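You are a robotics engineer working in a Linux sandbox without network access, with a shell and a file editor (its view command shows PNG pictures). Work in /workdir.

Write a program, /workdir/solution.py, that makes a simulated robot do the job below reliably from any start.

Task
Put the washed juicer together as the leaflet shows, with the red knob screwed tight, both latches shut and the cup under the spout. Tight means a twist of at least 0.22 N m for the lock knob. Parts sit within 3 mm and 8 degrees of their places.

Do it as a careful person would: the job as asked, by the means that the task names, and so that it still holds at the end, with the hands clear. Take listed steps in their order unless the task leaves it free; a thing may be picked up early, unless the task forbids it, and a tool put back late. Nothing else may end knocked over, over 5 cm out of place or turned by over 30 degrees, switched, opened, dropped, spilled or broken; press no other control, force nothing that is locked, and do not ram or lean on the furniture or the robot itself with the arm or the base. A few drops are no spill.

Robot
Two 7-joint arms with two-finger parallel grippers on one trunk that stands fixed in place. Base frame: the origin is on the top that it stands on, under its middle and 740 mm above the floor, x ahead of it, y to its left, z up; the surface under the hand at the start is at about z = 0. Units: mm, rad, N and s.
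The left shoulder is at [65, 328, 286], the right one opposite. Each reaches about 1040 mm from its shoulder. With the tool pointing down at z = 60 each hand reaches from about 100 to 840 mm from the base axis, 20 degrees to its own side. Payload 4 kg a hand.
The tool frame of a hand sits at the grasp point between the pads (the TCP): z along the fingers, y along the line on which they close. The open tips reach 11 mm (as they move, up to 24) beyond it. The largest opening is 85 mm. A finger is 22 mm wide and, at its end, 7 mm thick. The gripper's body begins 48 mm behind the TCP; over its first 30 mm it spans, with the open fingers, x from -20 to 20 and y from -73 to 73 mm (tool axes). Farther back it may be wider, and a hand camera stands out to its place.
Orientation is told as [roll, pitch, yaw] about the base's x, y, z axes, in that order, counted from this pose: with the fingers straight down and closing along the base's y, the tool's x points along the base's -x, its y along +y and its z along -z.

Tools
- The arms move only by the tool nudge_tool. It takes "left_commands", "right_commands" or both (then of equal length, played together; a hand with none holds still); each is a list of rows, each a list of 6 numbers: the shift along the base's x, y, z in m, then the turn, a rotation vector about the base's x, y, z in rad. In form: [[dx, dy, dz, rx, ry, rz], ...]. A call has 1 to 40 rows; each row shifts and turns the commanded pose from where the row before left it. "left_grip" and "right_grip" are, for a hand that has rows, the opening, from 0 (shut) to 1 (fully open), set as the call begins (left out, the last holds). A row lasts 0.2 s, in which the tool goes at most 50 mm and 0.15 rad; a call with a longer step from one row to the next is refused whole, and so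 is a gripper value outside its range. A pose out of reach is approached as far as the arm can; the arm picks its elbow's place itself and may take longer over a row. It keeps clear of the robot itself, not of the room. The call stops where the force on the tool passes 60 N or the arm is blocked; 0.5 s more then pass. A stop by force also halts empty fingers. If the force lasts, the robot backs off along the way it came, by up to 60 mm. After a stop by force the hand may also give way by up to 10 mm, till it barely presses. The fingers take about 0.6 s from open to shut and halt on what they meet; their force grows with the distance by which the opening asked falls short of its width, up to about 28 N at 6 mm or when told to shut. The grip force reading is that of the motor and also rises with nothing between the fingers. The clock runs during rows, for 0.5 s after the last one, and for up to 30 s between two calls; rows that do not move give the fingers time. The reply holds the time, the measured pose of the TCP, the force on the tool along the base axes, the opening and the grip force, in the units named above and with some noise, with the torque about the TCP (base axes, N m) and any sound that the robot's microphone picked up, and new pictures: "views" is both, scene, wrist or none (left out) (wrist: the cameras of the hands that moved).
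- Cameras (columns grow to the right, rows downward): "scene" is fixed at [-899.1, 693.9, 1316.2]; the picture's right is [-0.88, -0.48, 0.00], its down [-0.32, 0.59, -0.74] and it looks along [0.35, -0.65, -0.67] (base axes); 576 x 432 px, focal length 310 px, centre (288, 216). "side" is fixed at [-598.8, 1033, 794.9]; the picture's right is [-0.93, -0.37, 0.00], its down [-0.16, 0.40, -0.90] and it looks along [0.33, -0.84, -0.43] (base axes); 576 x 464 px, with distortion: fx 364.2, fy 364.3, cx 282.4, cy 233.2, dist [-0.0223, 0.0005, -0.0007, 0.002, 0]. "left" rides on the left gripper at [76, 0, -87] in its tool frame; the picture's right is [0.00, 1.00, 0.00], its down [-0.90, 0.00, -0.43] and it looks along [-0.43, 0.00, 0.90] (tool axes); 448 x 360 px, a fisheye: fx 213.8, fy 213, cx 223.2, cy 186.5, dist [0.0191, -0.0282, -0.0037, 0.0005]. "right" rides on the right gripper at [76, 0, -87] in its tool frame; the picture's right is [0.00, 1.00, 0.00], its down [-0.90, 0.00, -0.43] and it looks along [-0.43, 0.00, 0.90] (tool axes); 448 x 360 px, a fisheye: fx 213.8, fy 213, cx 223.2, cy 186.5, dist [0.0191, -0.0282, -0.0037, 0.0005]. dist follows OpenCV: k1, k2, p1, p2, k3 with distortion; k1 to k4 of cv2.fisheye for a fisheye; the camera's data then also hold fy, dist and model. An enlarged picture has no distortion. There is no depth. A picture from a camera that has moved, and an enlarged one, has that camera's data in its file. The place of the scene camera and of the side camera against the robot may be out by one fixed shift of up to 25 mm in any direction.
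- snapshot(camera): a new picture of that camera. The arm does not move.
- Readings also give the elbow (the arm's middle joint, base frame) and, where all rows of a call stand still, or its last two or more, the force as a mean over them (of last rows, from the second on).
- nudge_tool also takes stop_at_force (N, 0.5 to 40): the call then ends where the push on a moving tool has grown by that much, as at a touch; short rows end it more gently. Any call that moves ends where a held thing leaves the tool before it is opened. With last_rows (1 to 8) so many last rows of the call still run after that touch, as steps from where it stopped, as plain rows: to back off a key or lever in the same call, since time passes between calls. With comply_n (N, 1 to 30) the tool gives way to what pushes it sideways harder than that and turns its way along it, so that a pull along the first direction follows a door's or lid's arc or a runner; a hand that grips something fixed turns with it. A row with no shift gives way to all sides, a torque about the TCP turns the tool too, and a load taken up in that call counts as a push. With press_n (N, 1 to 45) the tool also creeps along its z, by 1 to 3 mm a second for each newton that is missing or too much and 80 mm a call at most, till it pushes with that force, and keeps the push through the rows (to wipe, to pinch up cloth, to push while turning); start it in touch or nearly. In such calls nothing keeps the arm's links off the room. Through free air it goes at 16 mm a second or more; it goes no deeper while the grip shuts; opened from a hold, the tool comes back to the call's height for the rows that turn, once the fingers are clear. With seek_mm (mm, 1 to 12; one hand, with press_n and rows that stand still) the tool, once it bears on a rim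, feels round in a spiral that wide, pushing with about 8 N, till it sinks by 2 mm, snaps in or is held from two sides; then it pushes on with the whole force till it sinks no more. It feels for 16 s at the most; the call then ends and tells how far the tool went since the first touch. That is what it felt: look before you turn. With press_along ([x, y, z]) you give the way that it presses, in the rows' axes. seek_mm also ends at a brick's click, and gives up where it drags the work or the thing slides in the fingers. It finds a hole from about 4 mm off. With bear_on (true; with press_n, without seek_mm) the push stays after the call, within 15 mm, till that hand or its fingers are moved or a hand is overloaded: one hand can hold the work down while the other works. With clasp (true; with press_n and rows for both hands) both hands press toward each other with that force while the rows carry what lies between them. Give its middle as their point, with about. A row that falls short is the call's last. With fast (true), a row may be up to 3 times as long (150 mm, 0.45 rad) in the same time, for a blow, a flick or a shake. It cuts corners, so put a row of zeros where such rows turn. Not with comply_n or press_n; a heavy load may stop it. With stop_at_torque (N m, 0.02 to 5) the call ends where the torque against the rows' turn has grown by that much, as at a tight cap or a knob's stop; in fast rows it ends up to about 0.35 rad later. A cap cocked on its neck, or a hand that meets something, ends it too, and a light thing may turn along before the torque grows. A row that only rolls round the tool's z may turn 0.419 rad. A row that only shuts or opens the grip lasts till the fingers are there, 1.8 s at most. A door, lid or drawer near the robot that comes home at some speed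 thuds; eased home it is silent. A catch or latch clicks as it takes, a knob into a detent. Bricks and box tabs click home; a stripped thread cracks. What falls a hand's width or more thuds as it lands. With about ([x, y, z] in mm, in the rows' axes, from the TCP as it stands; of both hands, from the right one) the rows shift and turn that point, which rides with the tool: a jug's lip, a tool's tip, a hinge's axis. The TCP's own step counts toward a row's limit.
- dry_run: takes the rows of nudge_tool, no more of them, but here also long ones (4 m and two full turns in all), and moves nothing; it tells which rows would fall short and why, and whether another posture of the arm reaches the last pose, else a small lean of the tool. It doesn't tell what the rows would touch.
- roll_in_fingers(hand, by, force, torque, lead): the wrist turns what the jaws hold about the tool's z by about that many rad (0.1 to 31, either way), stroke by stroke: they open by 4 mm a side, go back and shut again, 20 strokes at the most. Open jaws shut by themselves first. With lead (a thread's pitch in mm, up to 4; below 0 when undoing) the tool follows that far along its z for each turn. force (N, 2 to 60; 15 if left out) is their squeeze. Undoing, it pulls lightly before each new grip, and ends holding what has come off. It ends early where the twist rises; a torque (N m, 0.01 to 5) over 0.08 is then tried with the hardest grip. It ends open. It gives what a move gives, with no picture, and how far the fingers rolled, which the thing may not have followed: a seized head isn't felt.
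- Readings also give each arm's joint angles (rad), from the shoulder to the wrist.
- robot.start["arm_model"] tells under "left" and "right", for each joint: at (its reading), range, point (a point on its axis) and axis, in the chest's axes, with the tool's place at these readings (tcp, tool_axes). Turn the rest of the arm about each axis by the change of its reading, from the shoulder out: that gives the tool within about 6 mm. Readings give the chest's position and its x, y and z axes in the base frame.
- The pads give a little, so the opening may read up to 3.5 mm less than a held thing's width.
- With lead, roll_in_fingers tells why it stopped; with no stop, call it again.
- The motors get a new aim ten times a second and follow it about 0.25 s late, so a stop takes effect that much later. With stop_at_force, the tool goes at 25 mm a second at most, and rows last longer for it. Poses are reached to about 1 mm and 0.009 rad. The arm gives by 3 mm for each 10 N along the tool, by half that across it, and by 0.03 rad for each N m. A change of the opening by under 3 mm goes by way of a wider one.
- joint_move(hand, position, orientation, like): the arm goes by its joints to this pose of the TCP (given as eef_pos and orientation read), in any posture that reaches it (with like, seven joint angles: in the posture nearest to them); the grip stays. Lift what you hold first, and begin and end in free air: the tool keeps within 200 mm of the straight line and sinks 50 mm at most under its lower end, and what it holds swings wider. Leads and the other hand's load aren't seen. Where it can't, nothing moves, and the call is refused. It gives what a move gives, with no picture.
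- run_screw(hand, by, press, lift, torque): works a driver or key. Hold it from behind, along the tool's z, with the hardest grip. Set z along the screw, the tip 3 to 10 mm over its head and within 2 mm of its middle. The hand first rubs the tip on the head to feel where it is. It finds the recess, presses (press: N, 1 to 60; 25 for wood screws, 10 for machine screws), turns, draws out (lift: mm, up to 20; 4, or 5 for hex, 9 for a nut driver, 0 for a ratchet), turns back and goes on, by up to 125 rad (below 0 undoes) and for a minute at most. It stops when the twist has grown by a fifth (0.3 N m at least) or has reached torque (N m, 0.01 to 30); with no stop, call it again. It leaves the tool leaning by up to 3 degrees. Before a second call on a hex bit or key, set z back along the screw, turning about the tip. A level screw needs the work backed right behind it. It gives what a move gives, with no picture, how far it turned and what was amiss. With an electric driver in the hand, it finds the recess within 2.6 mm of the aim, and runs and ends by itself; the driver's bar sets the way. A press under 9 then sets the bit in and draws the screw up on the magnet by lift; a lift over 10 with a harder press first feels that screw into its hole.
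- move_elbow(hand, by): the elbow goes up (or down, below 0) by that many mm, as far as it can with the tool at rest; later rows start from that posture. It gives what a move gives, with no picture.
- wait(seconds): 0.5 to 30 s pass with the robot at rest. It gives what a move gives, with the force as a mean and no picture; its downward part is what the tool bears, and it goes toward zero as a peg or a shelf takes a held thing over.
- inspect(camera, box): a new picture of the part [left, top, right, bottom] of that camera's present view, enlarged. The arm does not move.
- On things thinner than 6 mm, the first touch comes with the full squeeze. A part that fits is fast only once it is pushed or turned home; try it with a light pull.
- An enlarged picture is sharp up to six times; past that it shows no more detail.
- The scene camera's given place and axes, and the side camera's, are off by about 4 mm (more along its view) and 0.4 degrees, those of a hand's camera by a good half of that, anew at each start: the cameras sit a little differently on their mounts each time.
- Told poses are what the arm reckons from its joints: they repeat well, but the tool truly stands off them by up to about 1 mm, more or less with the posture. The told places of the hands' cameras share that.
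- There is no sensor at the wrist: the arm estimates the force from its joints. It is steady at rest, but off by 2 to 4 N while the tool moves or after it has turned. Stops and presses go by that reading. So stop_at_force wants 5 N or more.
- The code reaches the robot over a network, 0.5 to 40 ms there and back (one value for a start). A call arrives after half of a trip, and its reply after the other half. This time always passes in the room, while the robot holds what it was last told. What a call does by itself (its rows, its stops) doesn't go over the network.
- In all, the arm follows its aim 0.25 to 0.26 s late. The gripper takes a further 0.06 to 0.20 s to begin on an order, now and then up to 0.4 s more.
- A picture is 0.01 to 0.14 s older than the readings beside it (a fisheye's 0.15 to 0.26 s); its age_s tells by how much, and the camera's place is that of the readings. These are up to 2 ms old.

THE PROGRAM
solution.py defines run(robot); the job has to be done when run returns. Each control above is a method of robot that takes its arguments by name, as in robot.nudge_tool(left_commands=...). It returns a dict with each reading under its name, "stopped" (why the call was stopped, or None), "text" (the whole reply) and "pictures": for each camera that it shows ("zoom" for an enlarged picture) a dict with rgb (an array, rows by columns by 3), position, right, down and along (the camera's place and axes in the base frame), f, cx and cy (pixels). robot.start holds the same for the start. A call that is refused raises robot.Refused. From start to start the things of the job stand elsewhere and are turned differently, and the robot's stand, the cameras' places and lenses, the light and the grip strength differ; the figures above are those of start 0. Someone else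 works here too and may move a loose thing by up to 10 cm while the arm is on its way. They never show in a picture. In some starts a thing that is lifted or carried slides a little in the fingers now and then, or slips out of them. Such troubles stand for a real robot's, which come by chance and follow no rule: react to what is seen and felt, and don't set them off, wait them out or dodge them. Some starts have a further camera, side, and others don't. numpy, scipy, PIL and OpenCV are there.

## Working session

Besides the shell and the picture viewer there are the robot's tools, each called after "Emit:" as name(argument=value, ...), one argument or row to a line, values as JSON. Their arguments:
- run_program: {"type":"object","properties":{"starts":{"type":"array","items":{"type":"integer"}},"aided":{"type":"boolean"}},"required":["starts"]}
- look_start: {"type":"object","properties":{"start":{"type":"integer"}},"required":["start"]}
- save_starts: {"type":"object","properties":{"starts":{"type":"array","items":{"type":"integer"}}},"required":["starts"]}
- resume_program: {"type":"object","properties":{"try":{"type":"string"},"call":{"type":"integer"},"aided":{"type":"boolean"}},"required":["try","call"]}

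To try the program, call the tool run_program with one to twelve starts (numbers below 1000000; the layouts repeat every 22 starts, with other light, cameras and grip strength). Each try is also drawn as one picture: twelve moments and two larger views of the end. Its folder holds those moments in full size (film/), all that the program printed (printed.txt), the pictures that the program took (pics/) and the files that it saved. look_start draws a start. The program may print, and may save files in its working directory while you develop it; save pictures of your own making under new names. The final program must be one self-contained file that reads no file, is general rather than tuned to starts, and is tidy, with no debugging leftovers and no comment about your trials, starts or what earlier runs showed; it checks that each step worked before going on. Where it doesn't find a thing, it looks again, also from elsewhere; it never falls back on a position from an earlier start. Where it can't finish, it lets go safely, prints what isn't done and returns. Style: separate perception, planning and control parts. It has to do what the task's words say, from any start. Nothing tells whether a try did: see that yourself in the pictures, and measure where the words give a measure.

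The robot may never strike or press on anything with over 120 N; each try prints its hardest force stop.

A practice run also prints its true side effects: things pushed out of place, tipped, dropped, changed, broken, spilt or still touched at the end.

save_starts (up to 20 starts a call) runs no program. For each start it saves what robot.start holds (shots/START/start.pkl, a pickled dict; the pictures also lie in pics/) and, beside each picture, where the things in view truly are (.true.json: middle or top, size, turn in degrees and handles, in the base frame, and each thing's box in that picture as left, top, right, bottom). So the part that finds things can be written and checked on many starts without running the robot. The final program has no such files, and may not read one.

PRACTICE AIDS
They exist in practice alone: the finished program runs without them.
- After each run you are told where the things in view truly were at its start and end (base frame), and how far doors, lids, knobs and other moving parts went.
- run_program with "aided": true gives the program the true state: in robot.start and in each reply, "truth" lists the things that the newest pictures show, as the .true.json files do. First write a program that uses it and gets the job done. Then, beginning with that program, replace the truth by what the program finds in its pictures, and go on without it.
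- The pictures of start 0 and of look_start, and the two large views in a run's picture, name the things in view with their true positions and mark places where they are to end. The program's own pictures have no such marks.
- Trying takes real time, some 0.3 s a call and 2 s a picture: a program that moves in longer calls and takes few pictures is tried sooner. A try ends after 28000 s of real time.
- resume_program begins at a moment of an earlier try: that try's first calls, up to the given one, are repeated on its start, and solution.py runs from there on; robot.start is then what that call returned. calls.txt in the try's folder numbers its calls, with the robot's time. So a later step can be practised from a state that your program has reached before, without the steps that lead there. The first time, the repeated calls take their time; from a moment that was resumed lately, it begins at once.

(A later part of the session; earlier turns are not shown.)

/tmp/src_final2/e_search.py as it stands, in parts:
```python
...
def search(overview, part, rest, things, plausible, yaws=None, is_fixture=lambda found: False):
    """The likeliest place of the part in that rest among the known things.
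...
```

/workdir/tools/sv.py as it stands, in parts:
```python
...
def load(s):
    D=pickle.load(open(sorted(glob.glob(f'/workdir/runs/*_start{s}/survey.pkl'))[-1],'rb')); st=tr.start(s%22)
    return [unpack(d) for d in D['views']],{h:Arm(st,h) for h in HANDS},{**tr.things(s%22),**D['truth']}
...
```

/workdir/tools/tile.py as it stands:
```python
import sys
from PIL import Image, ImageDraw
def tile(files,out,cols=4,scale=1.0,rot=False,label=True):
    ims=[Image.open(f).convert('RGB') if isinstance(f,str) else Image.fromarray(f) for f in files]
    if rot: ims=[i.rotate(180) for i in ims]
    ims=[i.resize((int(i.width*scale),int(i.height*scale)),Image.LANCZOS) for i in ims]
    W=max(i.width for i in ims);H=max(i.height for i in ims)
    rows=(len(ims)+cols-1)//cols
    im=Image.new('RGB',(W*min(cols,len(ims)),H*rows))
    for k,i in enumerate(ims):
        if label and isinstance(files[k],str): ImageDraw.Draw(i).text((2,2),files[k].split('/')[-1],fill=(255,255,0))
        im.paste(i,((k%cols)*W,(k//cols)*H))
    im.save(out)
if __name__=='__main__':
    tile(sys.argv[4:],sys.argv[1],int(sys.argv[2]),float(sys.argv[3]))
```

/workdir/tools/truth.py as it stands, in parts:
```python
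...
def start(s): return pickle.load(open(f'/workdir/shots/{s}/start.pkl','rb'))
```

```bash
cd /workdir/runs/037_start175; python3 - <<'EOF'
import json,glob,re,numpy as np
fs=sorted(glob.glob('pics/*.json'),key=lambda f:int(re.search(r'(\d+)_',f).group(1)))
print(json.load(open(fs[6])))
for f in fs:
    n=int(re.search(r'(\d+)_',f).group(1))
    if 60<n<420 and 'zoom' not in f:
        d=json.load(open(f)); print(f[5:-5],np.round(d['position']).astype(int).tolist(),np.round(d['along'],2).tolist())
EOF
awk '{printf "%s:%s:%s ", $1,$2,substr($4,1,2)}' calls.txt | cut -c1-6500
```

```text
{'position': [311.0, 383.7, 487.7], 'right': [-1.0, -0.0044, 0.0026], 'down': [-0.0028, 0.9024, 0.4309], 'along': [-0.0043, 0.4309, -0.9024], 'f': 399.0, 'cx': 22.2, 'cy': 402.2, 'age_s': 0.223}
1:3.8:jo 2:6.5:jo 3:8.2:jo 4:11.8:jo 5:12.6:nu 6:12.6:in 7:12.6:in 8:14.9:jo 9:15.6:nu 10:15.6:in 11:15.7:in 12:19.0:jo 13:19.7:nu 14:19.7:in 15:19.8:in 16:22.1:jo 17:22.9:nu 18:22.9:in 19:22.9:in 20:27.9:jo 21:30.1:jo 22:34.6:jo 23:35.3:nu 24:35.3:in 25:35.3:in 26:38.6:jo 27:39.4:nu 28:39.4:in 29:39.4:in 30:42.0:jo 31:42.7:nu 32:42.7:in 33:42.8:in 34:44.6:jo 35:45.4:nu 36:45.4:in 37:45.4:in 38:81.0:jo 39:81.7:nu 40:81.8:in 41:81.8:in 42:88.7:jo 43:89.5:nu 44:89.5:in 45:89.5:in 46:96.4:jo 47:97.2:nu 48:97.2:in 49:97.2:in 50:111.3:jo 51:112.6:nu 52:112.6:in 53:112.8:in 54:114.6:nu 55:114.6:in 56:115.9:nu 57:117.2:nu 58:118.3:nu 59:121.5:jo 60:122.7:nu 61:123.4:nu 62:123.4:in 63:123.4:in 64:125.8:jo 65:126.6:nu 66:126.6:in 67:126.6:in 68:139.3:jo 69:140.1:nu 70:140.1:in 71:149.5:jo 72:150.2:nu 73:150.2:in 74:156.2:jo 75:156.9:nu 76:157.0:in 77:192.4:jo 78:193.5:nu 79:193.5:in 80:193.6:in 81:195.3:nu 82:195.3:in 83:198.0:nu 84:199.1:nu 85:201.1:nu 86:201.1:in 87:206.8:jo 88:209.0:jo 89:209.0:in 90:210.1:in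 91:210.2:in 92:211.7:nu 93:216.5:nu 94:217.2:nu 95:217.9:nu 96:222.2:nu 97:223.8:nu 98:224.9:nu 99:226.2:nu 100:227.3:nu 101:227.4:in 102:227.5:in 103:238.8:jo 104:240.0:nu 105:240.0:in 106:240.5:in 107:242.1:nu 108:242.1:in 109:243.1:nu 110:243.8:nu 111:246.2:nu 112:247.1:nu 113:249.0:nu 114:249.0:in 115:253.3:jo 116:254.5:jo 117:254.6:in 118:256.1:in 119:256.1:in 120:262.6:nu 121:263.4:nu 122:264.1:nu 123:266.1:nu 124:267.0:nu 125:268.3:nu 126:269.5:nu 127:269.5:in 128:269.6:in 129:274.2:jo 130:276.2:jo 131:277.3:nu 132:277.4:in 133:279.1:nu 134:279.1:in 135:280.1:nu 136:282.4:nu 137:283.2:nu 138:284.3:nu 139:286.2:nu 140:286.2:in 141:289.9:jo 142:292.1:jo 143:292.1:in 144:292.4:in 145:292.4:in 146:295.6:nu 147:296.4:nu 148:297.1:nu 149:300.6:nu 150:302.1:nu 151:304.1:nu 152:305.5:nu 153:306.8:nu 154:306.8:in 155:306.9:in 156:312.9:jo 157:318.9:jo 158:322.6:jo 159:323.7:nu 160:323.7:in 161:324.0:in 162:326.1:nu 163:326.8:nu 164:326.9:in 165:328.6:nu 166:331.0:nu 167:332.1:nu 168:334.0:nu 169:334.0:in 170:339.0:jo 171:339.0:in 172:340.7:nu 173:341.6:nu 174:342.9:nu 175:344.1:nu 176:349.8:jo 177:351.2:nu 178:351.9:nu 179:351.9:in 180:352.0:in 181:354.3:jo 182:355.0:nu 183:355.0:in 184:355.0:in 185:363.2:jo 186:363.9:nu 187:364.0:in 188:364.0:in 189:370.9:jo 190:371.6:nu 191:371.6:in 192:371.7:in 193:378.5:jo 194:379.2:nu 195:379.3:in 196:379.3:in 197:383.8:jo 198:384.5:nu 199:384.5:in 200:387.6:jo 201:388.4:nu 202:388.4:in 203:391.8:jo 204:392.6:nu 205:392.6:in 206:395.8:jo 207:396.5:nu 208:396.5:in 209:424.1:jo 210:425.4:nu 211:426.7:nu 212:427.8:nu 213:431.0:jo 214:431.7:nu 215:431.7:in 216:431.8:in 217:434.9:jo 218:435.6:nu 219:435.7:in 220:435.7:in 221:441.2:jo 222:441.9:nu 223:442.0:in 224:445.1:jo 225:445.9:nu 226:445.9:in 227:449.3:jo 228:450.1:nu 229:450.1:in 230:453.1:jo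 231:453.9:nu 232:453.9:in 233:489.7:jo 234:493.6:jo 235:498.9:jo 236:502.6:jo 237:503.7:nu 238:503.7:in 239:505.7:nu 240:505.8:in 241:508.9:nu 242:510.1:nu 243:512.0:nu 244:512.0:in 245:517.7:jo 246:520.1:jo 247:520.1:in 248:520.3:in 249:520.3:in 250:522.4:nu 251:525.5:nu 252:526.3:nu 253:529.2:nu 254:530.7:nu 255:532.3:nu 256:533.9:nu 257:535.2:nu 258:536.1:nu 259:537.4:nu 260:538.6:nu 261:538.6:in 262:538.7:in 263:544.2:jo 264:544.2:in 265:544.2:in 266:548.2:wa 267:548.2:in 268:549.6:nu 269:551.3:nu 270:552.0:nu 271:552.8:nu 272:553.9:nu 273:555.5:nu 274:557.1:nu 275:558.4:nu 276:559.3:nu 277:561.0:nu 278:561.0:in 279:561.1:in 280:564.3:wa 281:564.3:in 282:565.7:nu 283:567.5:nu 284:568.6:nu 285:570.1:nu 286:571.8:nu 287:573.0:nu 288:574.0:nu 289:575.7:nu 290:575.7:in 291:575.8:in 292:578.0:wa 293:578.0:in 294:579.3:nu 295:581.0:nu 296:581.9:nu 297:583.5:nu 298:585.1:nu 299:586.4:nu 300:587.3:nu 301:589.0:nu 302:589.1:in 303:589.1:in 304:592.2:wa 305:592.2:in 306:593.6:wa 307:593.6:in 308:595.0:nu 309:596.8:nu 310:597.7:nu 311:599.2:nu 312:600.9:nu 313:602.1:nu 314:603.0:nu 315:604.8:nu 316:604.8:in 317:604.9:in 318:608.5:wa 319:608.5:in 320:609.9:nu 321:611.6:nu 322:612.3:nu 323:613.1:nu 324:614.0:nu 325:615.5:nu 326:617.2:nu 327:618.4:nu 328:619.4:nu 329:621.1:nu 330:621.1:in 331:621.2:in 332:623.9:wa 333:624.0:in 334:625.3:wa 335:625.3:in 336:627.3:nu 337:629.1:nu 338:629.8:nu 339:630.5:nu 340:631.7:nu 341:633.2:nu 342:634.9:nu 343:636.1:nu 344:637.2:nu 345:639.0:nu 346:639.0:in 347:639.0:in 348:642.2:wa 349:642.2:in 350:644.5:nu 351:646.3:nu 352:647.0:nu 353:647.8:nu 354:648.9:nu 355:650.4:nu 356:652.1:nu 357:653.3:nu 358:654.5:nu 359:656.2:nu 360:656.2:in 361:656.3:in 362:659.7:wa 363:659.7:in 364:661.0:wa 365:661.0:in 366:662.4:nu 367:664.2:nu 368:664.9:nu 369:665.6:nu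 370:666.8:nu 371:668.3:nu 372:670.0:nu 373:671.2:nu 374:672.3:nu 375:674.1:nu 376:674.1:in 377:674.1:in 378:677.8:wa 379:677.8:in 380:679.2:wa 381:679.2:in 382:680.6:wa 383:680.6:in 384:681.9:wa 385:682.0:in 386:683.3:nu 387:685.0:nu 388:685.8:nu 389:686.5:nu 390:687.6:nu 391:689.2:nu 392:690.8:nu 393:692.1:nu 394:693.0:nu 395:694.7:nu 396:694.8:in 397:694.8:in 398:697.0:wa 399:697.0:in 400:698.3:wa 401:698.4:in 402:699.7:wa 403:699.7:in 404:701.1:nu 405:702.8:nu 406:703.5:nu 407:704.7:nu 408:706.2:nu 409:707.9:nu 410:709.1:nu 411:710.2:nu 412:712.0:nu 413:714.0:jo 414:714.1:in 415:714.1:in 416:716.9:wa 417:716.9:in 418:718.2:nu 419:720.0:nu 420:721.1:nu 421:722.6:nu 422:724.3:nu 423:725.6:nu 424:726.5:nu 425:728.2:nu 426:728.2:in 427:728.3:in 428:731.3:wa 429:731.3:in 430:732.6:nu 431:734.4:nu 432:735.1:nu 433:735.8:nu 434:737.0:nu 435:738.5:nu 436:740.1:nu 437:741.4:nu 438:742.3:nu 439:744.0:nu 440:744.1:in 441:744.1:in 442:746.4:wa 443:746.4:in 444:747.8:wa 445:747.8:in 446:749.1:wa 447:749.1:in 448:750.4:wa 449:750.4:in 450:751.8:wa 451:751.9:in 452:753.3:wa 453:753.3:in 454:758.1:jo 455:759.5:jo 456:760.6:nu 457:760.6:in 458:760.8:in 459:762.3:nu 460:762.4:in 461:763.3:nu 462:765.7:nu 463:767.3:nu 464:769.2:nu 465:769.3:in 466:773.7:jo 467:777.1:jo 468:780.0:jo 469:780.1:in 470:780.2:in 471:780.3:in 472:783.8:nu 473:786.9:nu 474:788.5:nu 475:790.0:nu 476:791.4:nu 477:792.7:nu 478:792.7:in 479:792.8:in 480:797.6:jo 481:800.5:jo 482:801.4:nu 483:801.4:in 484:801.9:in 485:803.6:nu 486:803.6:in 487:806.4:nu 488:807.1:nu 489:808.3:nu 490:810.2:nu 491:810.2:in 492:815.7:jo 493:817.3:jo 494:817.3:in 495:817.6:in 496:817.7:in 497:821.1:nu 498:821.8:nu 499:824.7:nu 500:826.3:nu 501:827.8:nu 502:829.2:nu 503:830.5:nu 504:830.5:in 505:830.5:in 506:845.5:jo 507:847.1:jo 508:847.2:in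 509:847.2:in 510:849.3:nu 511:849.4:in 512:850.6:nu 513:
```

```bash
cd /workdir/tools; python3 - <<'EOF'
import json,glob,re,numpy as np
from tile import tile
d='/workdir/runs/037_start175/pics/'
fs=sorted(glob.glob(d+'*.json'),key=lambda f:int(re.search(r'(\d+)_[a-z]+\.json',f).group(1)))
out=[]
for f in fs:
    n=int(re.search(r'(\d+)_[a-z]+\.json',f).group(1))
    if 190<n<330:
        j=json.load(open(f)); print(f.split('/')[-1][:-5],np.round(j['position']).astype(int).tolist(),np.round(j['along'],2).tolist(),round(j['f']))
EOF
```

```text
192_zoom [261, -344, 195] [-0.56, 0.16, -0.81] 1028
195_zoom [390, 29, 172] [-0.59, -0.01, -0.81] 1016
203_zoom [296, 112, 487] [0.0, 0.43, -0.9] 399
204_zoom [296, 112, 487] [0.0, 0.43, -0.9] 401
207_zoom [296, -138, 488] [-0.0, 0.43, -0.9] 399
208_zoom [296, -138, 488] [-0.0, 0.43, -0.9] 401
212_zoom [164, 33, 287] [0.43, 0.0, -0.9] 1671
213_zoom [164, 33, 287] [0.43, 0.0, -0.9] 808
216_zoom [278, -32, 286] [-0.22, 0.37, -0.9] 1671
217_zoom [278, -32, 286] [-0.22, 0.37, -0.9] 810
220_zoom [278, 99, 287] [-0.22, -0.37, -0.9] 1671
221_zoom [278, 99, 287] [-0.22, -0.37, -0.9] 818
225_zoom [250, 153, 146] [-0.06, -0.68, -0.74] 755
228_zoom [360, 23, 146] [-0.68, 0.06, -0.74] 786
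231_zoom [230, -87, 146] [0.06, 0.68, -0.73] 773
234_zoom [120, 44, 146] [0.68, -0.06, -0.74] 768
242_zoom [342, 300, 488] [-0.0, 0.43, -0.9] 399
243_zoom [342, 300, 488] [-0.0, 0.43, -0.9] 401
246_zoom [342, 50, 487] [-0.0, 0.43, -0.9] 399
247_zoom [342, 50, 487] [-0.0, 0.43, -0.9] 401
250_zoom [116, 48, 146] [0.68, -0.06, -0.74] 774
253_zoom [225, -83, 146] [0.06, 0.68, -0.73] 760
257_zoom [356, 26, 147] [-0.67, 0.06, -0.74] 775
260_zoom [247, 157, 146] [-0.06, -0.67, -0.74] 757
267_zoom [295, 30, 223] [-0.26, 0.03, -0.96] 1423
269_zoom [295, 30, 166] [-0.27, 0.02, -0.96] 1366
273_zoom [294, 31, 224] [-0.26, 0.02, -0.96] 1015
277_zoom [410, -855, 290] [0.03, 0.28, -0.96] 1008
278_zoom [410, -855, 290] [0.03, 0.28, -0.96] 346
279_zoom [410, -855, 290] [0.03, 0.28, -0.96] 866
291_zoom [411, -818, 305] [0.04, 0.25, -0.97] 347
292_zoom [412, -818, 305] [0.04, 0.25, -0.97] 1420
294_zoom [411, -839, 273] [0.06, 0.43, -0.9] 338
295_zoom [411, -838, 273] [0.06, 0.43, -0.9] 1252
298_zoom [411, -838, 273] [0.06, 0.42, -0.9] 1341
309_zoom [411, -835, 271] [0.06, 0.44, -0.9] 335
310_zoom [411, -835, 271] [0.06, 0.44, -0.9] 1226
312_zoom [411, -835, 271] [0.06, 0.44, -0.9] 1316
321_zoom [410, -833, 269] [0.06, 0.44, -0.9] 330
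322_zoom [410, -833, 269] [0.06, 0.44, -0.9] 1214
325_zoom [410, -833, 269] [0.06, 0.44, -0.9] 1286
```

```bash
cd /workdir/tools; python3 - <<'EOF'
from tile import tile
d='/workdir/runs/037_start175/pics/'
tile([d+f'{n}_zoom.png' for n in (195,203,207,213,225,228,231,234,242,246,250,257)],'/workdir/view/a.png',4,0.7)
EOF
ls /workdir/tools /workdir/src; cat /workdir/tools/build.py | head -60
```

```text
/workdir/src:
__pycache__
a_geometry.py
b_shapes.py
c_models.py
d_vision.py
e_search.py
f_planning.py
g_control.py
h_arms.py
i_looking.py
j_job.py

/workdir/tools:
__pycache__
b1.py
b2.py
b3.py
build.py
c1.py
c2.py
c3.py
common.py
ctx.sh
cup.py
d1.py
d10.py
d11.py
d2.py
d3.py
d4.py
d5.py
d6.py
d7.py
d8.py
d9.py
dev.py
dims.py
dr.py
dr2.py
dr3.py
ed.py
end2.py
end3.py
endst.py
explore2.py
final1.py.txt
final2.py.txt
final3.py.txt
fits.py
fl.py
hooks.py
j1.py
j2.py
layouts.py
mosaic.py
p1.py
p2.py
p3.py
p4.py
p5.py
p6.py
p7.py
p8.py
p9.py
protos.py
q.py
r1.py
r2.py
r3.py
rect.py
rs.py
s1.py
s2.py
s3.py
s4.py
s5.py
s6.py
sc.py
scanv.py
show.py
sv.py
t1.py
t10.py
t11.py
t12.py
t2.py
t3.py
t4.py
t5.py
t6.py
t7.py
t8.py
t9.py
tile.py
top.py
truth.py
tt.py
x1.py
x10.py
x11.py
x2.py
x3.py
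x4.py
x5.py
x6.py
x7.py
x8.py
x9.py
"""python3 tools/build.py [hook file]  -> solution.py"""
import sys,glob,re
out=[]
for f in sorted(glob.glob('/workdir/src/[a-z]_*.py')):
    s=re.sub(r'^from [a-z]_\w+ import \*\n','',open(f).read(),flags=re.M).strip('\n'); out.append(s)
s='\n\n\n'.join(out)+'\n'
if len(sys.argv)>1:
    s="import os\nos.environ['OMP_NUM_THREADS']=os.environ['OPENBLAS_NUM_THREADS']='1'\n"+s
    for h in sys.argv[1:]: s+='\n\n'+open(f'/workdir/tools/{h}.py').read()
else:
    s=re.sub(r'^def note\(.*\n    pass\n\n\n','',s,flags=re.M)
    s=re.sub(r'^ *note\(.*\n','',s,flags=re.M)
open('/workdir/solution.py','w').write(s); compile(s,'solution.py','exec'); print(len(s.splitlines()),'lines')
```

View /workdir/view/a.png

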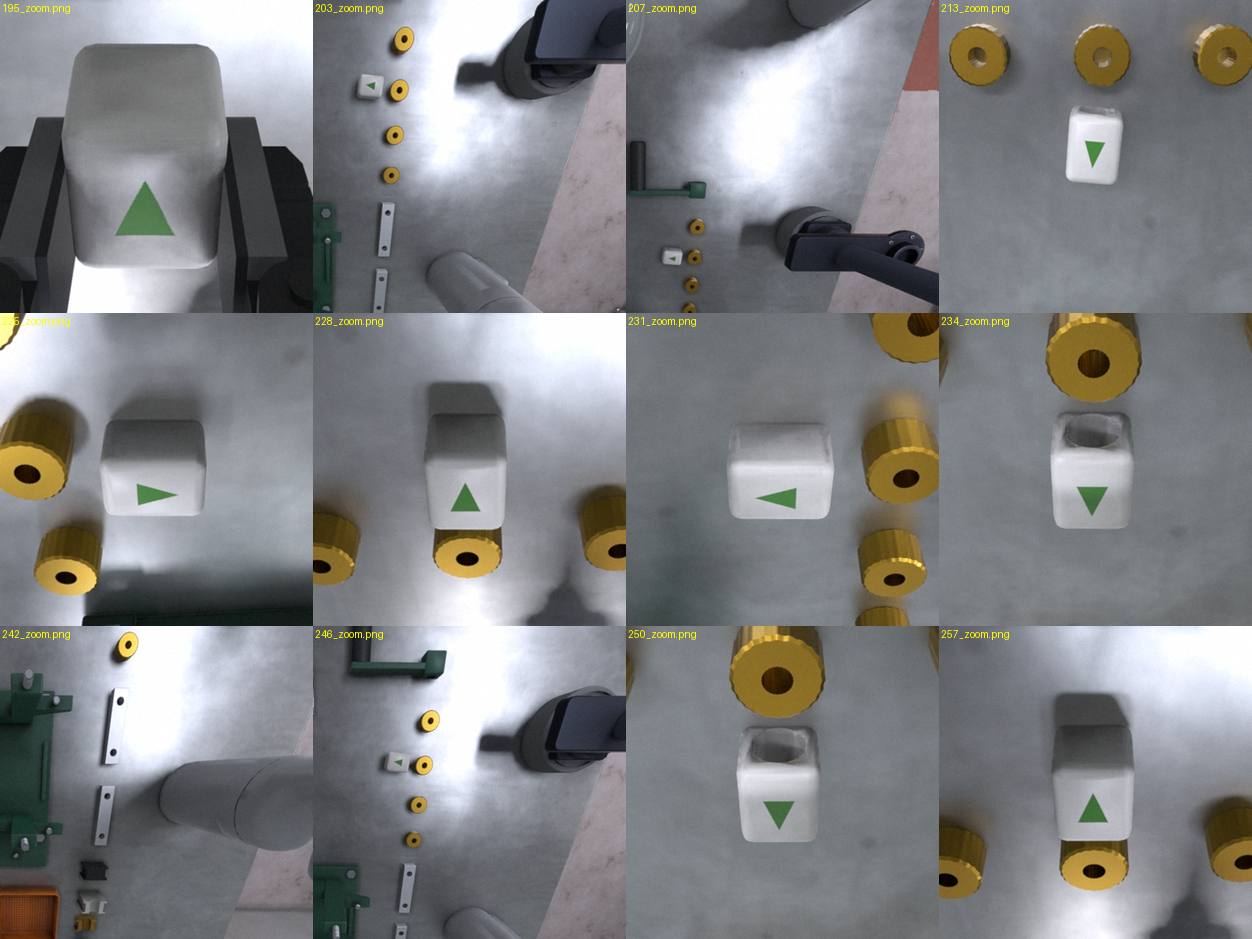

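```bash
cd /workdir; sed -n 1108,1462p solution.py
```

```text
SWIVELS = np.radians([0, 20, -20, 40, -40, 60, -60])
LEAST_MARGIN = np.array([0.1, 0.1, 0.1, 0.08, 0.1, 0.06, 0.2])
LEAST_BEND = 0.3
HAND_BALLS = ((0.17, 48), (0.34, 46), (0.5, 46), (0.66, 50), (0.8, 60), (0.97, 30))
MAST_BALLS = np.array([(0, 0, z, 20) for z in range(120, 800, 30)] + [(30, 0, 900, 95)], float)


class Arm:
    """One arm, taken as a ball shoulder, an elbow and a ball wrist."""

    def __init__(self, start, hand):
        model = start["arm_model"][hand]
        chest = frame(start["chest position"], np.array(start["chest axes"]).T)
        self.limits = np.array(model["range"])
        carried, self.joints = chest, []
        for reading, point, axis in zip(model["at"], model["point"], model["axis"]):
            self.joints.append((apply(carried, point), unit(carried[:3, :3] @ axis)))
            carried = carried @ frame(point, rot(-reading * unit(axis))) @ shift(*-np.array(point))
        self.stretched = carried @ frame(model["tcp"], np.array(model["tool_axes"]).T)
        self.signs = np.sign([axis[1] + axis[2] for _, axis in self.joints])
        heights = [point[2] for point, _ in self.joints[1::2]] + [self.stretched[2, 3]]
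        self.shoulder = np.array([*self.joints[0][0][:2], heights[0]])
        self.upper, self.fore, self.hand = np.diff(heights)

    def forward(self, postures):
        """The tool's pose and the elbow for each row of joint angles."""
        carried = [np.eye(4)]
        for angles, (point, axis) in zip(postures.T, self.joints):
            hinge = np.tile(np.eye(4), (len(angles), 1, 1))
            hinge[:, :3, :3] = rot(np.outer(angles, axis))
            carried.append(carried[-1] @ shift(*point) @ hinge @ shift(*-point))
        return carried[-1] @ self.stretched, (carried[3] @ shift(*self.joints[3][0]))[:, :3, 3]

    def bearing(self, point):
        return math.atan2(point[1] - self.shoulder[1], point[0] - self.shoulder[0])

    def postures(self, tools):
        """Joint angles and elbows for each tool pose and each swivel of the elbow."""
        wrist = tools[:, :3, 3] - self.hand * tools[:, :3, 2] - self.shoulder
        span = np.linalg.norm(wrist, axis=1)
        line = unit(wrist)
        side = unit(np.cross(UP, line))
        lift = np.arccos(np.clip((self.upper ** 2 + span ** 2 - self.fore ** 2) / (2 * self.upper * span), -1, 1))
        outward = np.cos(SWIVELS)[:, None] * np.cross(line, side)[:, None] + np.sin(SWIVELS)[:, None] * side[:, None]
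        upper = (np.cos(lift)[:, None] * line)[:, None] + np.sin(lift)[:, None, None] * outward
        fore = unit(wrist[:, None] - self.upper * upper)
        heading = np.arctan2(line[:, 1], line[:, 0])[:, None]
        q1 = heading + wrap(np.arctan2(upper[..., 1], upper[..., 0]) - heading, math.pi)
        q2 = np.arctan2(upper[..., 0] * np.cos(q1) + upper[..., 1] * np.sin(q1), upper[..., 2])
        axes = axis_turns(2, q1) @ axis_turns(1, q2)
        fore = np.einsum("nkji,nkj->nki", axes, fore)
        q3, q4 = np.arctan2(fore[..., 1], fore[..., 0]), np.arccos(np.clip(fore[..., 2], -1, 1))
        axes = axes @ axis_turns(2, q3) @ axis_turns(1, q4)
        rest = np.swapaxes(axes, -1, -2) @ (tools[:, :3, :3] @ self.stretched[:3, :3].T)[:, None]
        q5, q7 = np.arctan2(rest[..., 1, 2], rest[..., 0, 2]), np.arctan2(rest[..., 2, 1], -rest[..., 2, 0])
        q6 = np.arccos(np.clip(rest[..., 2, 2], -1, 1))
        return np.stack([wrap(q1), q2, q3, q4, q5, q6, q7], -1) * self.signs, self.shoulder + self.upper * upper

    def balls(self, tools, elbows):
        """The upper arm, forearm and hand as rows of x, y, z and radius; six, five and seven of them."""
        wrist = tools[..., :3, 3] - self.hand * tools[..., :3, 2]
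        camera = tools[..., :3, :3] @ (62, 0, -135) + tools[..., :3, 3]
        tcp = tools[..., :3, 3]
        rows = [(self.shoulder + s * (elbows - self.shoulder), 58) for s in np.linspace(0.15, 1, 6)]
        rows += [(elbows + s * (wrist - elbows), 52) for s in np.linspace(0.2, 1, 5)]
        rows += [(wrist + s * (tcp - wrist), r) for s, r in HAND_BALLS]
        rows += [(camera, 48)]
        return np.stack([np.concatenate([np.broadcast_to(p, elbows.shape), np.full(elbows.shape[:-1] + (1,), r)], -1)
                         for p, r in rows], -2)

    def room(self, tools, elbows, obstacles):
        """The arm's gap to the obstacles, or that of its hand to its upper arm."""
        balls = self.balls(tools, elbows).astype(np.float32)
        own = ball_gap(balls[..., 11:, :], balls[..., :4, :])
        return np.minimum(ball_gap(balls[..., :14, :], obstacles.astype(np.float32)), own)

    def options(self, tools, obstacles):
        """For each tool pose and each swivel: how awkward the posture is (infinite if out of reach), and that posture."""
        angles, elbows = self.postures(tools)
        margin = np.minimum(angles - self.limits[:, 0], self.limits[:, 1] - angles) - LEAST_MARGIN
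        margin[..., 3] = np.minimum(margin[..., 3], angles[..., 3] - LEAST_BEND)
        room = self.room(tools[:, None], elbows, obstacles)
        cost = 1.5 * np.exp(-np.maximum(margin, 0) / 0.15).sum(-1) + 3 * np.exp(-np.maximum(room, 0) / 20) + 1.5 * SWIVELS ** 2
        behind_mast = (tools[:, 0, 3] < -20) & (tools[:, 1, 3] * np.sign(self.shoulder[1]) < 70)
        cost[(margin < 0).any(-1) | (room < 5) | behind_mast[:, None]] = np.inf
        return cost, angles


def ball_gap(these, those):
    """The narrowest gap between two sets of balls."""
    a, b = these[..., :, None, :], those[..., None, :, :]
    apart = np.sqrt(sum((a[..., k] - b[..., k]) ** 2 for k in range(3)))
    return (apart - a[..., 3] - b[..., 3]).min((-1, -2))


FAR_ENOUGH = 25.0


def hand_clearance(tools, opening, cloud, enough=FAR_ENOUGH):
    """For each tool pose, the distance from the hand to the nearest point of the cloud, up to `enough`."""
    poses, sizes = (array.astype(np.float32) for array in hand_boxes(round(opening)))
    corners = hand_corners(tools, opening)
    cloud = cloud[cloud[:, 2] > corners[..., 2].min() - enough]
    cloud = cloud[((cloud > corners.min((0, 1)) - enough) & (cloud < corners.max((0, 1)) + enough)).all(1)]
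    out = np.full(len(tools), float(enough))
    for k, tool in enumerate(tools):
        x, y, z = inverse(tool)[:3].astype(np.float32) @ np.vstack([cloud.T, np.ones(len(cloud), np.float32)])
        x_, y = np.abs(x), np.abs(y)
        near = (y < 76 + enough) & (z < 25 + enough) & ((x_ < 20 + enough) | ((z < enough - 70) & (x_ < 102 + enough)))
        local = np.column_stack([x[near], y[near], z[near]])
        beyond = np.abs((local - poses[:, None, :3, 3]) @ poses[:, :3, :3]) - sizes[:, None]
        outside = np.maximum(np.maximum(beyond[..., 0], beyond[..., 1]), beyond[..., 2])
        near = outside < enough
        distance = np.linalg.norm(np.maximum(beyond[near], 0), axis=-1) + np.minimum(outside[near], 0)
        out[k] = distance.min(initial=enough)
    return out


@functools.lru_cache(maxsize=None)
def box_corners(opening):
    half = np.array([apply(pose, CUBE_CORNERS * size) for pose, size in zip(*hand_boxes(opening))])
    return np.concatenate([half, half * (1, -1, 1)], 1).reshape(-1, 3)


def hand_corners(tools, opening):
    """The corners of the hand's boxes at each tool pose; the first 32 are those of the fingers."""
    tools = np.asarray(tools)
    return box_corners(round(opening)) @ np.swapaxes(tools[:, :3, :3], 1, 2) + tools[:, None, :3, 3]


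def glide(poses, step=12.0):
    """The poses with more in between, no farther apart than `step` mm or its worth in turning."""
    out = [poses[0]]
    for a, b in zip(poses, poses[1:]):
        distance, angle = gap(a, b)
        count = max(1, math.ceil(max(distance, 320 * angle) / step))
        out += [between(a, b, (k + 1) / count) for k in range(count)]
    return np.array(out)


class Scene:
    """Where things are believed to be."""

    def __init__(self, arms):
        self.arms = arms
        self.things = {"mast": (MAST, np.eye(4))}
        self.things.update({f"{hand} foot": (ARM_FOOT, shift(*arm.shoulder[:2])) for hand, arm in arms.items()})
        self.clutter = np.zeros((0, 3))
        self.table, self.wall = None, math.inf
        self.idle, self.busy = {}, None
        self.assembly = [MOTOR.name]

    def put(self, part, pose):
        self.things[part.name] = (part.shape, pose)

    def take(self, part):
        self.things.pop(part.name, None)
        self.assembly = [name for name in self.assembly if name != part.name]

    def pose(self, part):
        return self.things[part.name][1] if part.name in self.things else None

    def put_latch(self, side, angle):
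        name = f"latch {side}"
        self.things[name] = (LATCH, self.pose(MOTOR) @ latch_pose(side, angle))
        self.assembly += [name] * (name not in self.assembly)

    def assembly_shape(self):
        """The juicer as built so far, in the motor unit's frame; without the cup, which nothing holds in its place."""
        back = inverse(self.pose(MOTOR))
        things = [self.things[name] for name in self.assembly if name != CUP.name]
        return functools.reduce(Shape.__add__, (shape.moved(back @ pose) for shape, pose in things))

    def move(self, part, pose):
        """Corrects a part's pose; the motor unit takes along what is built on it."""
        change = pose @ inverse(self.pose(part))
        for name in self.assembly if part is MOTOR else [part.name]:
            shape, old = self.things[name]
            self.things[name] = (shape, frame((change @ old)[:3, 3], rot(rotvec((change @ old)[:3, :3]))))

    def all_but(self, names):
        return [thing for name, thing in self.things.items() if name not in names]

    def solids(self, about, without):
        """The triangles of the things around a spot, but for those named."""
        return np.concatenate([shape.solid(pose) for shape, pose in self.all_but(without)
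                               if np.linalg.norm(pose[:2, 3] - about[:2]) < 330] + [np.zeros((0, 3, 3))])

    def seats(self, part):
        """The poses in which the part is home."""
        seat = self.pose(part.mate) @ part.seat
        return [upright(*seat[:3, 3], yaw_of(seat) + angle) for angle in part.turns()]

    def nearest_seat(self, part, pose):
        """The way of being home that is nearest to the pose."""
        seat = min(self.seats(part), key=lambda option: gap(option, pose)[1])
        return seat if part.period else upright(*seat[:3, 3], yaw_of(pose))

    def loose(self):
        """The parts that are not built in yet."""
        return [part for part in PARTS if part.name not in self.assembly]

    def sweep(self, part):
        """Forgets the clutter that lies where the part turns out to be."""
        outline = footprint(*self.things[part.name])
        self.clutter = self.clutter[[cv2.pointPolygonTest(outline, spot[:2].tolist(), True) < -25 for spot in self.clutter]]

    def footprints(self):
        return [footprint(*thing) for thing in self.things.values()]

    def mark_out_table(self):
        """Takes what things stand on for the table, and the back of the farthest for the wall."""
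        self.table = cv2.convexHull(np.concatenate(self.footprints()))
        self.wall = float(self.table[..., 0].max()) + 4

    def is_table(self, spot, margin):
        return cv2.pointPolygonTest(self.table, [*map(float, spot)], True) > margin

    def cloud(self, about, reach, without=None, spacing=3.0):
        """Points on everything within `reach` of the spot `about` on the table."""
        clouds = [self.clutter]
        for name, (shape, pose) in self.things.items():
            if name != without and np.linalg.norm(pose[:2, 3] - about[:2]) < reach + 250:
                clouds.append(apply(pose, shape.skin(spacing if shape not in (LEAFLET.shape, MAST, ARM_FOOT) else 8.0)))
        cloud = np.concatenate(clouds)
        return cloud[np.linalg.norm(cloud[:, :2] - about[:2], axis=1) < reach].astype(np.float32)

    def obstacles(self, hand):
        """The mast and the other arm, as balls."""
        return np.concatenate([MAST_BALLS, self.idle[other_hand(hand)]])

    def reach(self, hand, tools):
        """For each tool pose: how awkward the best posture is (infinite if there is none), and that posture."""
        tools = np.asarray(tools).reshape(-1, 4, 4)
        _, first, index = np.unique(np.round(tools.reshape(-1, 16), 2) + 0.0, axis=0, return_index=True, return_inverse=True)
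        cost, angles = map(np.concatenate, zip(*(self.arms[hand].options(tools[first[k:k + 200]], self.obstacles(hand))
                                                 for k in range(0, len(first), 200))))
        best = (index.ravel(), cost.argmin(1)[index.ravel()])
        return cost[best], angles[best]

    def posture_before(self, hand, tools):
        """The posture at the first tool pose that best serves the others too, or None."""
        cost, angles = self.arms[hand].options(np.array(tools), self.obstacles(hand))
        total = cost[0] + np.minimum(cost[1:], 30).sum(0)
        return angles[0, total.argmin()] if np.isfinite(total.min()) else None

    def room(self, tools, opening):
        """For each tool pose, how far the hand behind its fingers keeps from the table and the wall."""
        corners = hand_corners(tools, opening)[:, 32:]
        return np.minimum(corners[..., 2].min(1) - 3, self.wall - corners[..., 0].max(1))

    def clearance(self, tools, opening, cloud, enough=FAR_ENOUGH):
        return np.minimum(hand_clearance(tools, opening, cloud, enough), self.room(tools, opening))

    def rest_pose(self, hand):
        arm = self.arms[hand]
        bearing = math.copysign(1.25, arm.shoulder[1])
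        return frame((*(arm.shoulder + polar(380, bearing))[:2], 380), rot((0, 0, bearing + math.pi / 2)) @ TOOL_DOWN)

    def rest_balls(self, hand):
        tool = self.rest_pose(hand)
        return self.arms[hand].balls(tool, self.arms[hand].postures(tool[None])[1][0, 0])


class Transit:
    """A move from the tool pose `start` to `goal` that keeps `berth` clear. `load` is a cloud in the tool's frame."""

    def __init__(self, scene, hand, start, goal, opening, load, berth):
        self.scene, self.hand, self.arm = scene, hand, scene.arms[hand]
        self.ends, self.opening, self.load, self.berth = np.array([start, goal]), opening, load, berth
        self.cloud = scene.cloud(self.ends[:, :3, 3].mean(0), gap(start, goal)[0] / 2 + 450, spacing=8.0)
        self.tree = cKDTree(self.cloud)
        self.at_ends = self.clearance(self.ends)

    def clearance(self, tools):
        free = self.scene.clearance(tools, self.opening, self.cloud)
        if self.load is not None:
            points = np.array([apply(tool, self.load) for tool in tools])
            near = self.tree.query(points, distance_upper_bound=FAR_ENOUGH)[0].min(1)
            free = np.minimum(free, np.minimum(near, points[..., 2].min(1)))
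        return free

    def is_free(self, tools):
        """Whether the hand keeps well clear of everything, or near the ends as clear as it is there."""
        from_ends = np.linalg.norm(tools[:, None, :3, 3] - self.ends[:, :3, 3], axis=-1)
        needed = np.minimum((self.at_ends + 0.15 * from_ends).min(1) - 2, self.berth)
        return all((self.clearance(tools[k::5]) > needed[k::5]).all() for k in range(min(5, len(tools))))

    def way(self, posture, last_posture):
        """The shortest free way as tool poses and the postures for them, or None."""
        for tools in sorted(ways(self.arm, *self.ends, last_posture[6] - posture[6]), key=way_length):
            cost, postures = self.scene.reach(self.hand, tools[1:])
            cost[-1], postures[-1] = 0, last_posture
            usable = np.flatnonzero(np.isfinite(cost))
            if (len(usable) == len(cost) - usable[0] and usable[0] <= 3
                    and np.abs(np.diff(postures[usable, 6])).max(initial=0) < 2 and self.is_free(glide(tools, 22))):
                return list(zip(tools[1:][usable], postures[usable]))
        return None

    def runs_straight(self, start, end):
        """Whether the joints may run evenly between two pairs of tool pose and posture."""
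        shares = np.linspace(0, 1, 5 + int(np.abs(end[1] - start[1]).max() / 0.06))[:, None]
        tools, elbows = self.arm.forward(start[1] + shares * (end[1] - start[1]))
        places, chord = tools[:, :3, 3], start[0][:3, 3] + shares * (end[0][:3, 3] - start[0][:3, 3])
        places += (1 - shares) * (chord[0] - places[0]) + shares * (chord[-1] - places[-1])
        room = self.arm.room(tools, elbows, self.scene.obstacles(self.hand))
        return (np.linalg.norm(places - chord, axis=1).max() < 130 and places[:, 2].min() > chord[:, 2].min() - 25
                and room.min() > min(room[0], room[-1], 25) - 4 and self.is_free(tools))


def way_length(way):
    steps = np.diff(way[:, :3, 3], axis=0)
    return np.linalg.norm(steps, axis=1).sum() + 0.3 * np.abs(steps[:, 2]).sum()


def ways(arm, start, goal, roll):
    """Ways that swing round the arm's foot, low or high and tight or wide, while the last joint turns by `roll`."""
    ends = (start, goal)
    bearings = np.array([arm.bearing(end[:3, 3]) for end in ends])
    radii = [np.linalg.norm(end[:2, 3] - arm.shoulder[:2]) for end in ends]
    yaws = np.array([yaw_of(end[:3, :3] @ TOOL_DOWN) for end in ends])
    leans = [rotvec(rot((0, 0, -yaw)) @ end[:3, :3] @ TOOL_DOWN) for yaw, end in zip(yaws, ends)]
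    expected = bearings[1] - bearings[0] - arm.signs[6] * roll
    yaws[1] = yaws[0] + expected + wrap(yaws[1] - yaws[0] - expected)
    s = np.linspace(0, 1, 21)
    direct = [(None, 1.0)]
    raised = list(itertools.product((0, 50, 100, 170, 250), (0.2, 0.6)))
    turning = ((0, 1), (0.5, 1), (0, 0.5))
    for when, (rise, ramp), bulge, erect in itertools.product(turning, direct + raised, (0, 90, -90, 180, -180), (0, 1)):
        if rise is None:
            u, z = s, np.interp(s, (0, 1), (start[2, 3], goal[2, 3]))
        else:
            top = max(start[2, 3], goal[2, 3]) + rise
            u = np.clip((s - 0.1) / 0.8, 0, 1) if ramp < 0.5 else s
            z = np.interp(s, (0, ramp, max(ramp, 0.8), 1), (start[2, 3], top, top, goal[2, 3]))
        arch = np.sin(math.pi * u)
        places = polar(np.interp(u, (0, 1), radii) + bulge * arch ** 0.7, np.interp(u, (0, 1), bearings), z)
        lean = (leans[0] + np.outer(u, leans[1] - leans[0])) * (1 - erect * arch ** 0.7)[:, None]
        way = np.tile(np.eye(4), (len(s), 1, 1))
        way[:, :3, 3] = places + (*arm.shoulder[:2], 0)
        way[:, :3, :3] = rot(np.outer(np.interp(u, when, yaws), UP)) @ rot(lean) @ TOOL_DOWN
        yield way


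# ======================================================================================
# Planning, part 2: grasps
# ======================================================================================

PICK_LIFT = 95.0
CHANGE_OF_HANDS = 0.7
Pick = collections.namedtuple("Pick", "hand grasp opening lift")
Place = collections.namedtuple("Place", "target lead opening")
Meeting = collections.namedtuple("Meeting", "pose grasp opening release")
Move = collections.namedtuple("Move", "pick place home meeting", defaults=[None])
```

```bash
cd /workdir; cat > solution.py <<'EOF'
def run(robot):
    print(robot.start["text"])
    print(robot.start.get("stopped"))
    for camera in ("left", "right", "scene", "side"):
        try:
            robot.snapshot(camera=camera)
        except robot.Refused as refusal:
            print(camera, refusal)
EOF
```

```text
(no output)
```

Emit:
resume_program(
  try="037_start175",
  call=209,
)

```text
start 175: the program ran to its end; ended at 424 s after 4 calls; force stops 1, the hardest at 71 N; side effects: none; picture: runs/038_start175/film.png
truly, at the start (base frame, mm): juicer motor unit middle [395.0, -686.0, 72.0], turned -98.0 degrees; pulp drawer middle [128.0, -1021.0, 39.0], turned -160.0 degrees; juice bowl middle [422.0, -965.0, 23.0], turned -90.0 degrees; seal collar middle [193.0, -389.0, 8.0], turned 69.0 degrees; drive coupling middle [210.0, -558.0, 8.0], turned 83.0 degrees; mesh basket middle [391.0, -467.0, 19.0], turned -7.0 degrees; juicer cover middle [399.0, -289.0, 40.0], turned -79.0 degrees; feed dish middle [166.0, -702.0, 15.0], turned 44.0 degrees; food pusher middle [84.0, -514.0, 43.0], turned 85.0 degrees; spout tip middle [176.0, -321.0, 13.0], turned -16.0 degrees; tasting cup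 middle [232.0, -887.0, 40.0], turned -147.0 degrees; lock knob middle [154.0, -820.0, 11.0], turned -149.0 degrees; cane mill leaflet middle [647.0, 100.0, 133.0], turned -90.0 degrees; cane trough middle [500.0, -50.0, 12.0], turned -90.0 degrees; cane trough middle [395.0, -50.0, 12.0], turned -90.0 degrees; crank middle [250.0, -106.0, 13.0], turned -90.0 degrees
truly, at the end (base frame, mm): juicer motor unit middle [395.0, -686.0, 72.0], turned -98.0 degrees; pulp drawer middle [310.0, -646.0, 49.0], turned -98.0 degrees; juice bowl middle [392.0, -676.0, 118.0], turned -98.0 degrees; seal collar middle [193.0, -389.0, 8.0], turned 69.0 degrees; drive coupling middle [210.0, -558.0, 8.0], turned 83.0 degrees; mesh basket middle [391.0, -467.0, 19.0], turned -7.0 degrees; juicer cover middle [399.0, -289.0, 40.0], turned -79.0 degrees; feed dish middle [166.0, -702.0, 15.0], turned 44.0 degrees; food pusher middle [84.0, -514.0, 43.0], turned 85.0 degrees; spout tip middle [236.0, 37.0, 13.0], turned -5.0 degrees; tasting cup middle [420.0, -771.0, 48.0], turned -124.0 degrees; lock knob middle [154.0, -820.0, 11.0], turned -149.0 degrees; bridge bar middle [195.0, 243.0, 8.0], turned 0.0 degrees; thumb nut middle [195.0, 153.0, 8.0], turned -90.0 degrees; thumb nut middle [195.0, 97.0, 8.0], turned -90.0 degrees; bridge bar middle [195.0, 365.0, 8.0], turned 0.0 degrees
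truly, parts that move: right lid latch turns from 0 (shut) to 30 (open) degrees: 30 at the start, 30 to 30 on the way, 30 at the end; left lid latch turns from 0 (shut) to 30 (open) degrees: 30 at the start, 30 to 30 on the way, 30 at the end
clock: 424.1
left_eef_pos: [342.1, 216.9, 181.0]
left_orientation: [-0.121, -0.082, 1.538]
left_contact_force: [-9.6, -39.4, 9.8]
left_ft_torque: [-0.2, -0.64, -2.26]
left_width: 84.2
left_grip_force: 0.2
left_joint angles: [0.464, 0.124, -0.045, 2.204, 0.195, 0.752, 0.962]
left_elbow: [109.2, 311.1, 703.1]
right_eef_pos: [180.0, -691.2, 380.0]
right_orientation: [0.002, 0.0, 0.321]
right_contact_force: [0.6, -1.6, -0.9]
right_ft_torque: [0.24, 0.01, -0.2]
right_width: 18.7
right_grip_force: 0.2
right_joint angles: [-1.203, 0.157, 0.061, 1.45, -0.01, 1.536, -1.557]
right_elbow: [79.1, -394.1, 700.9]
chest position: [0.1, -0.2, 286.0]
chest axes: [[1.0, -0.0005, 0.0], [0.0005, 1.0, 0.0003], [0.0, -0.0003, 1.0]]
stops so far: 1, the hardest at 71 N
stopped (left hand): the force on the tool passed its limit at 71 N (the readings are from after the stop); the commanded pose is now the measured one
stopped (left hand): the force on the tool passed its limit at 71 N (the readings are from after the stop); the commanded pose is now the measured one
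```

```bash
cd /workdir; cp tools/final3.py.txt solution.py; diff solution.py tools/final3.py.txt && echo restored; ls runs | tail -3
```

```text
restored
037_start180
037_start181
038_start175
```

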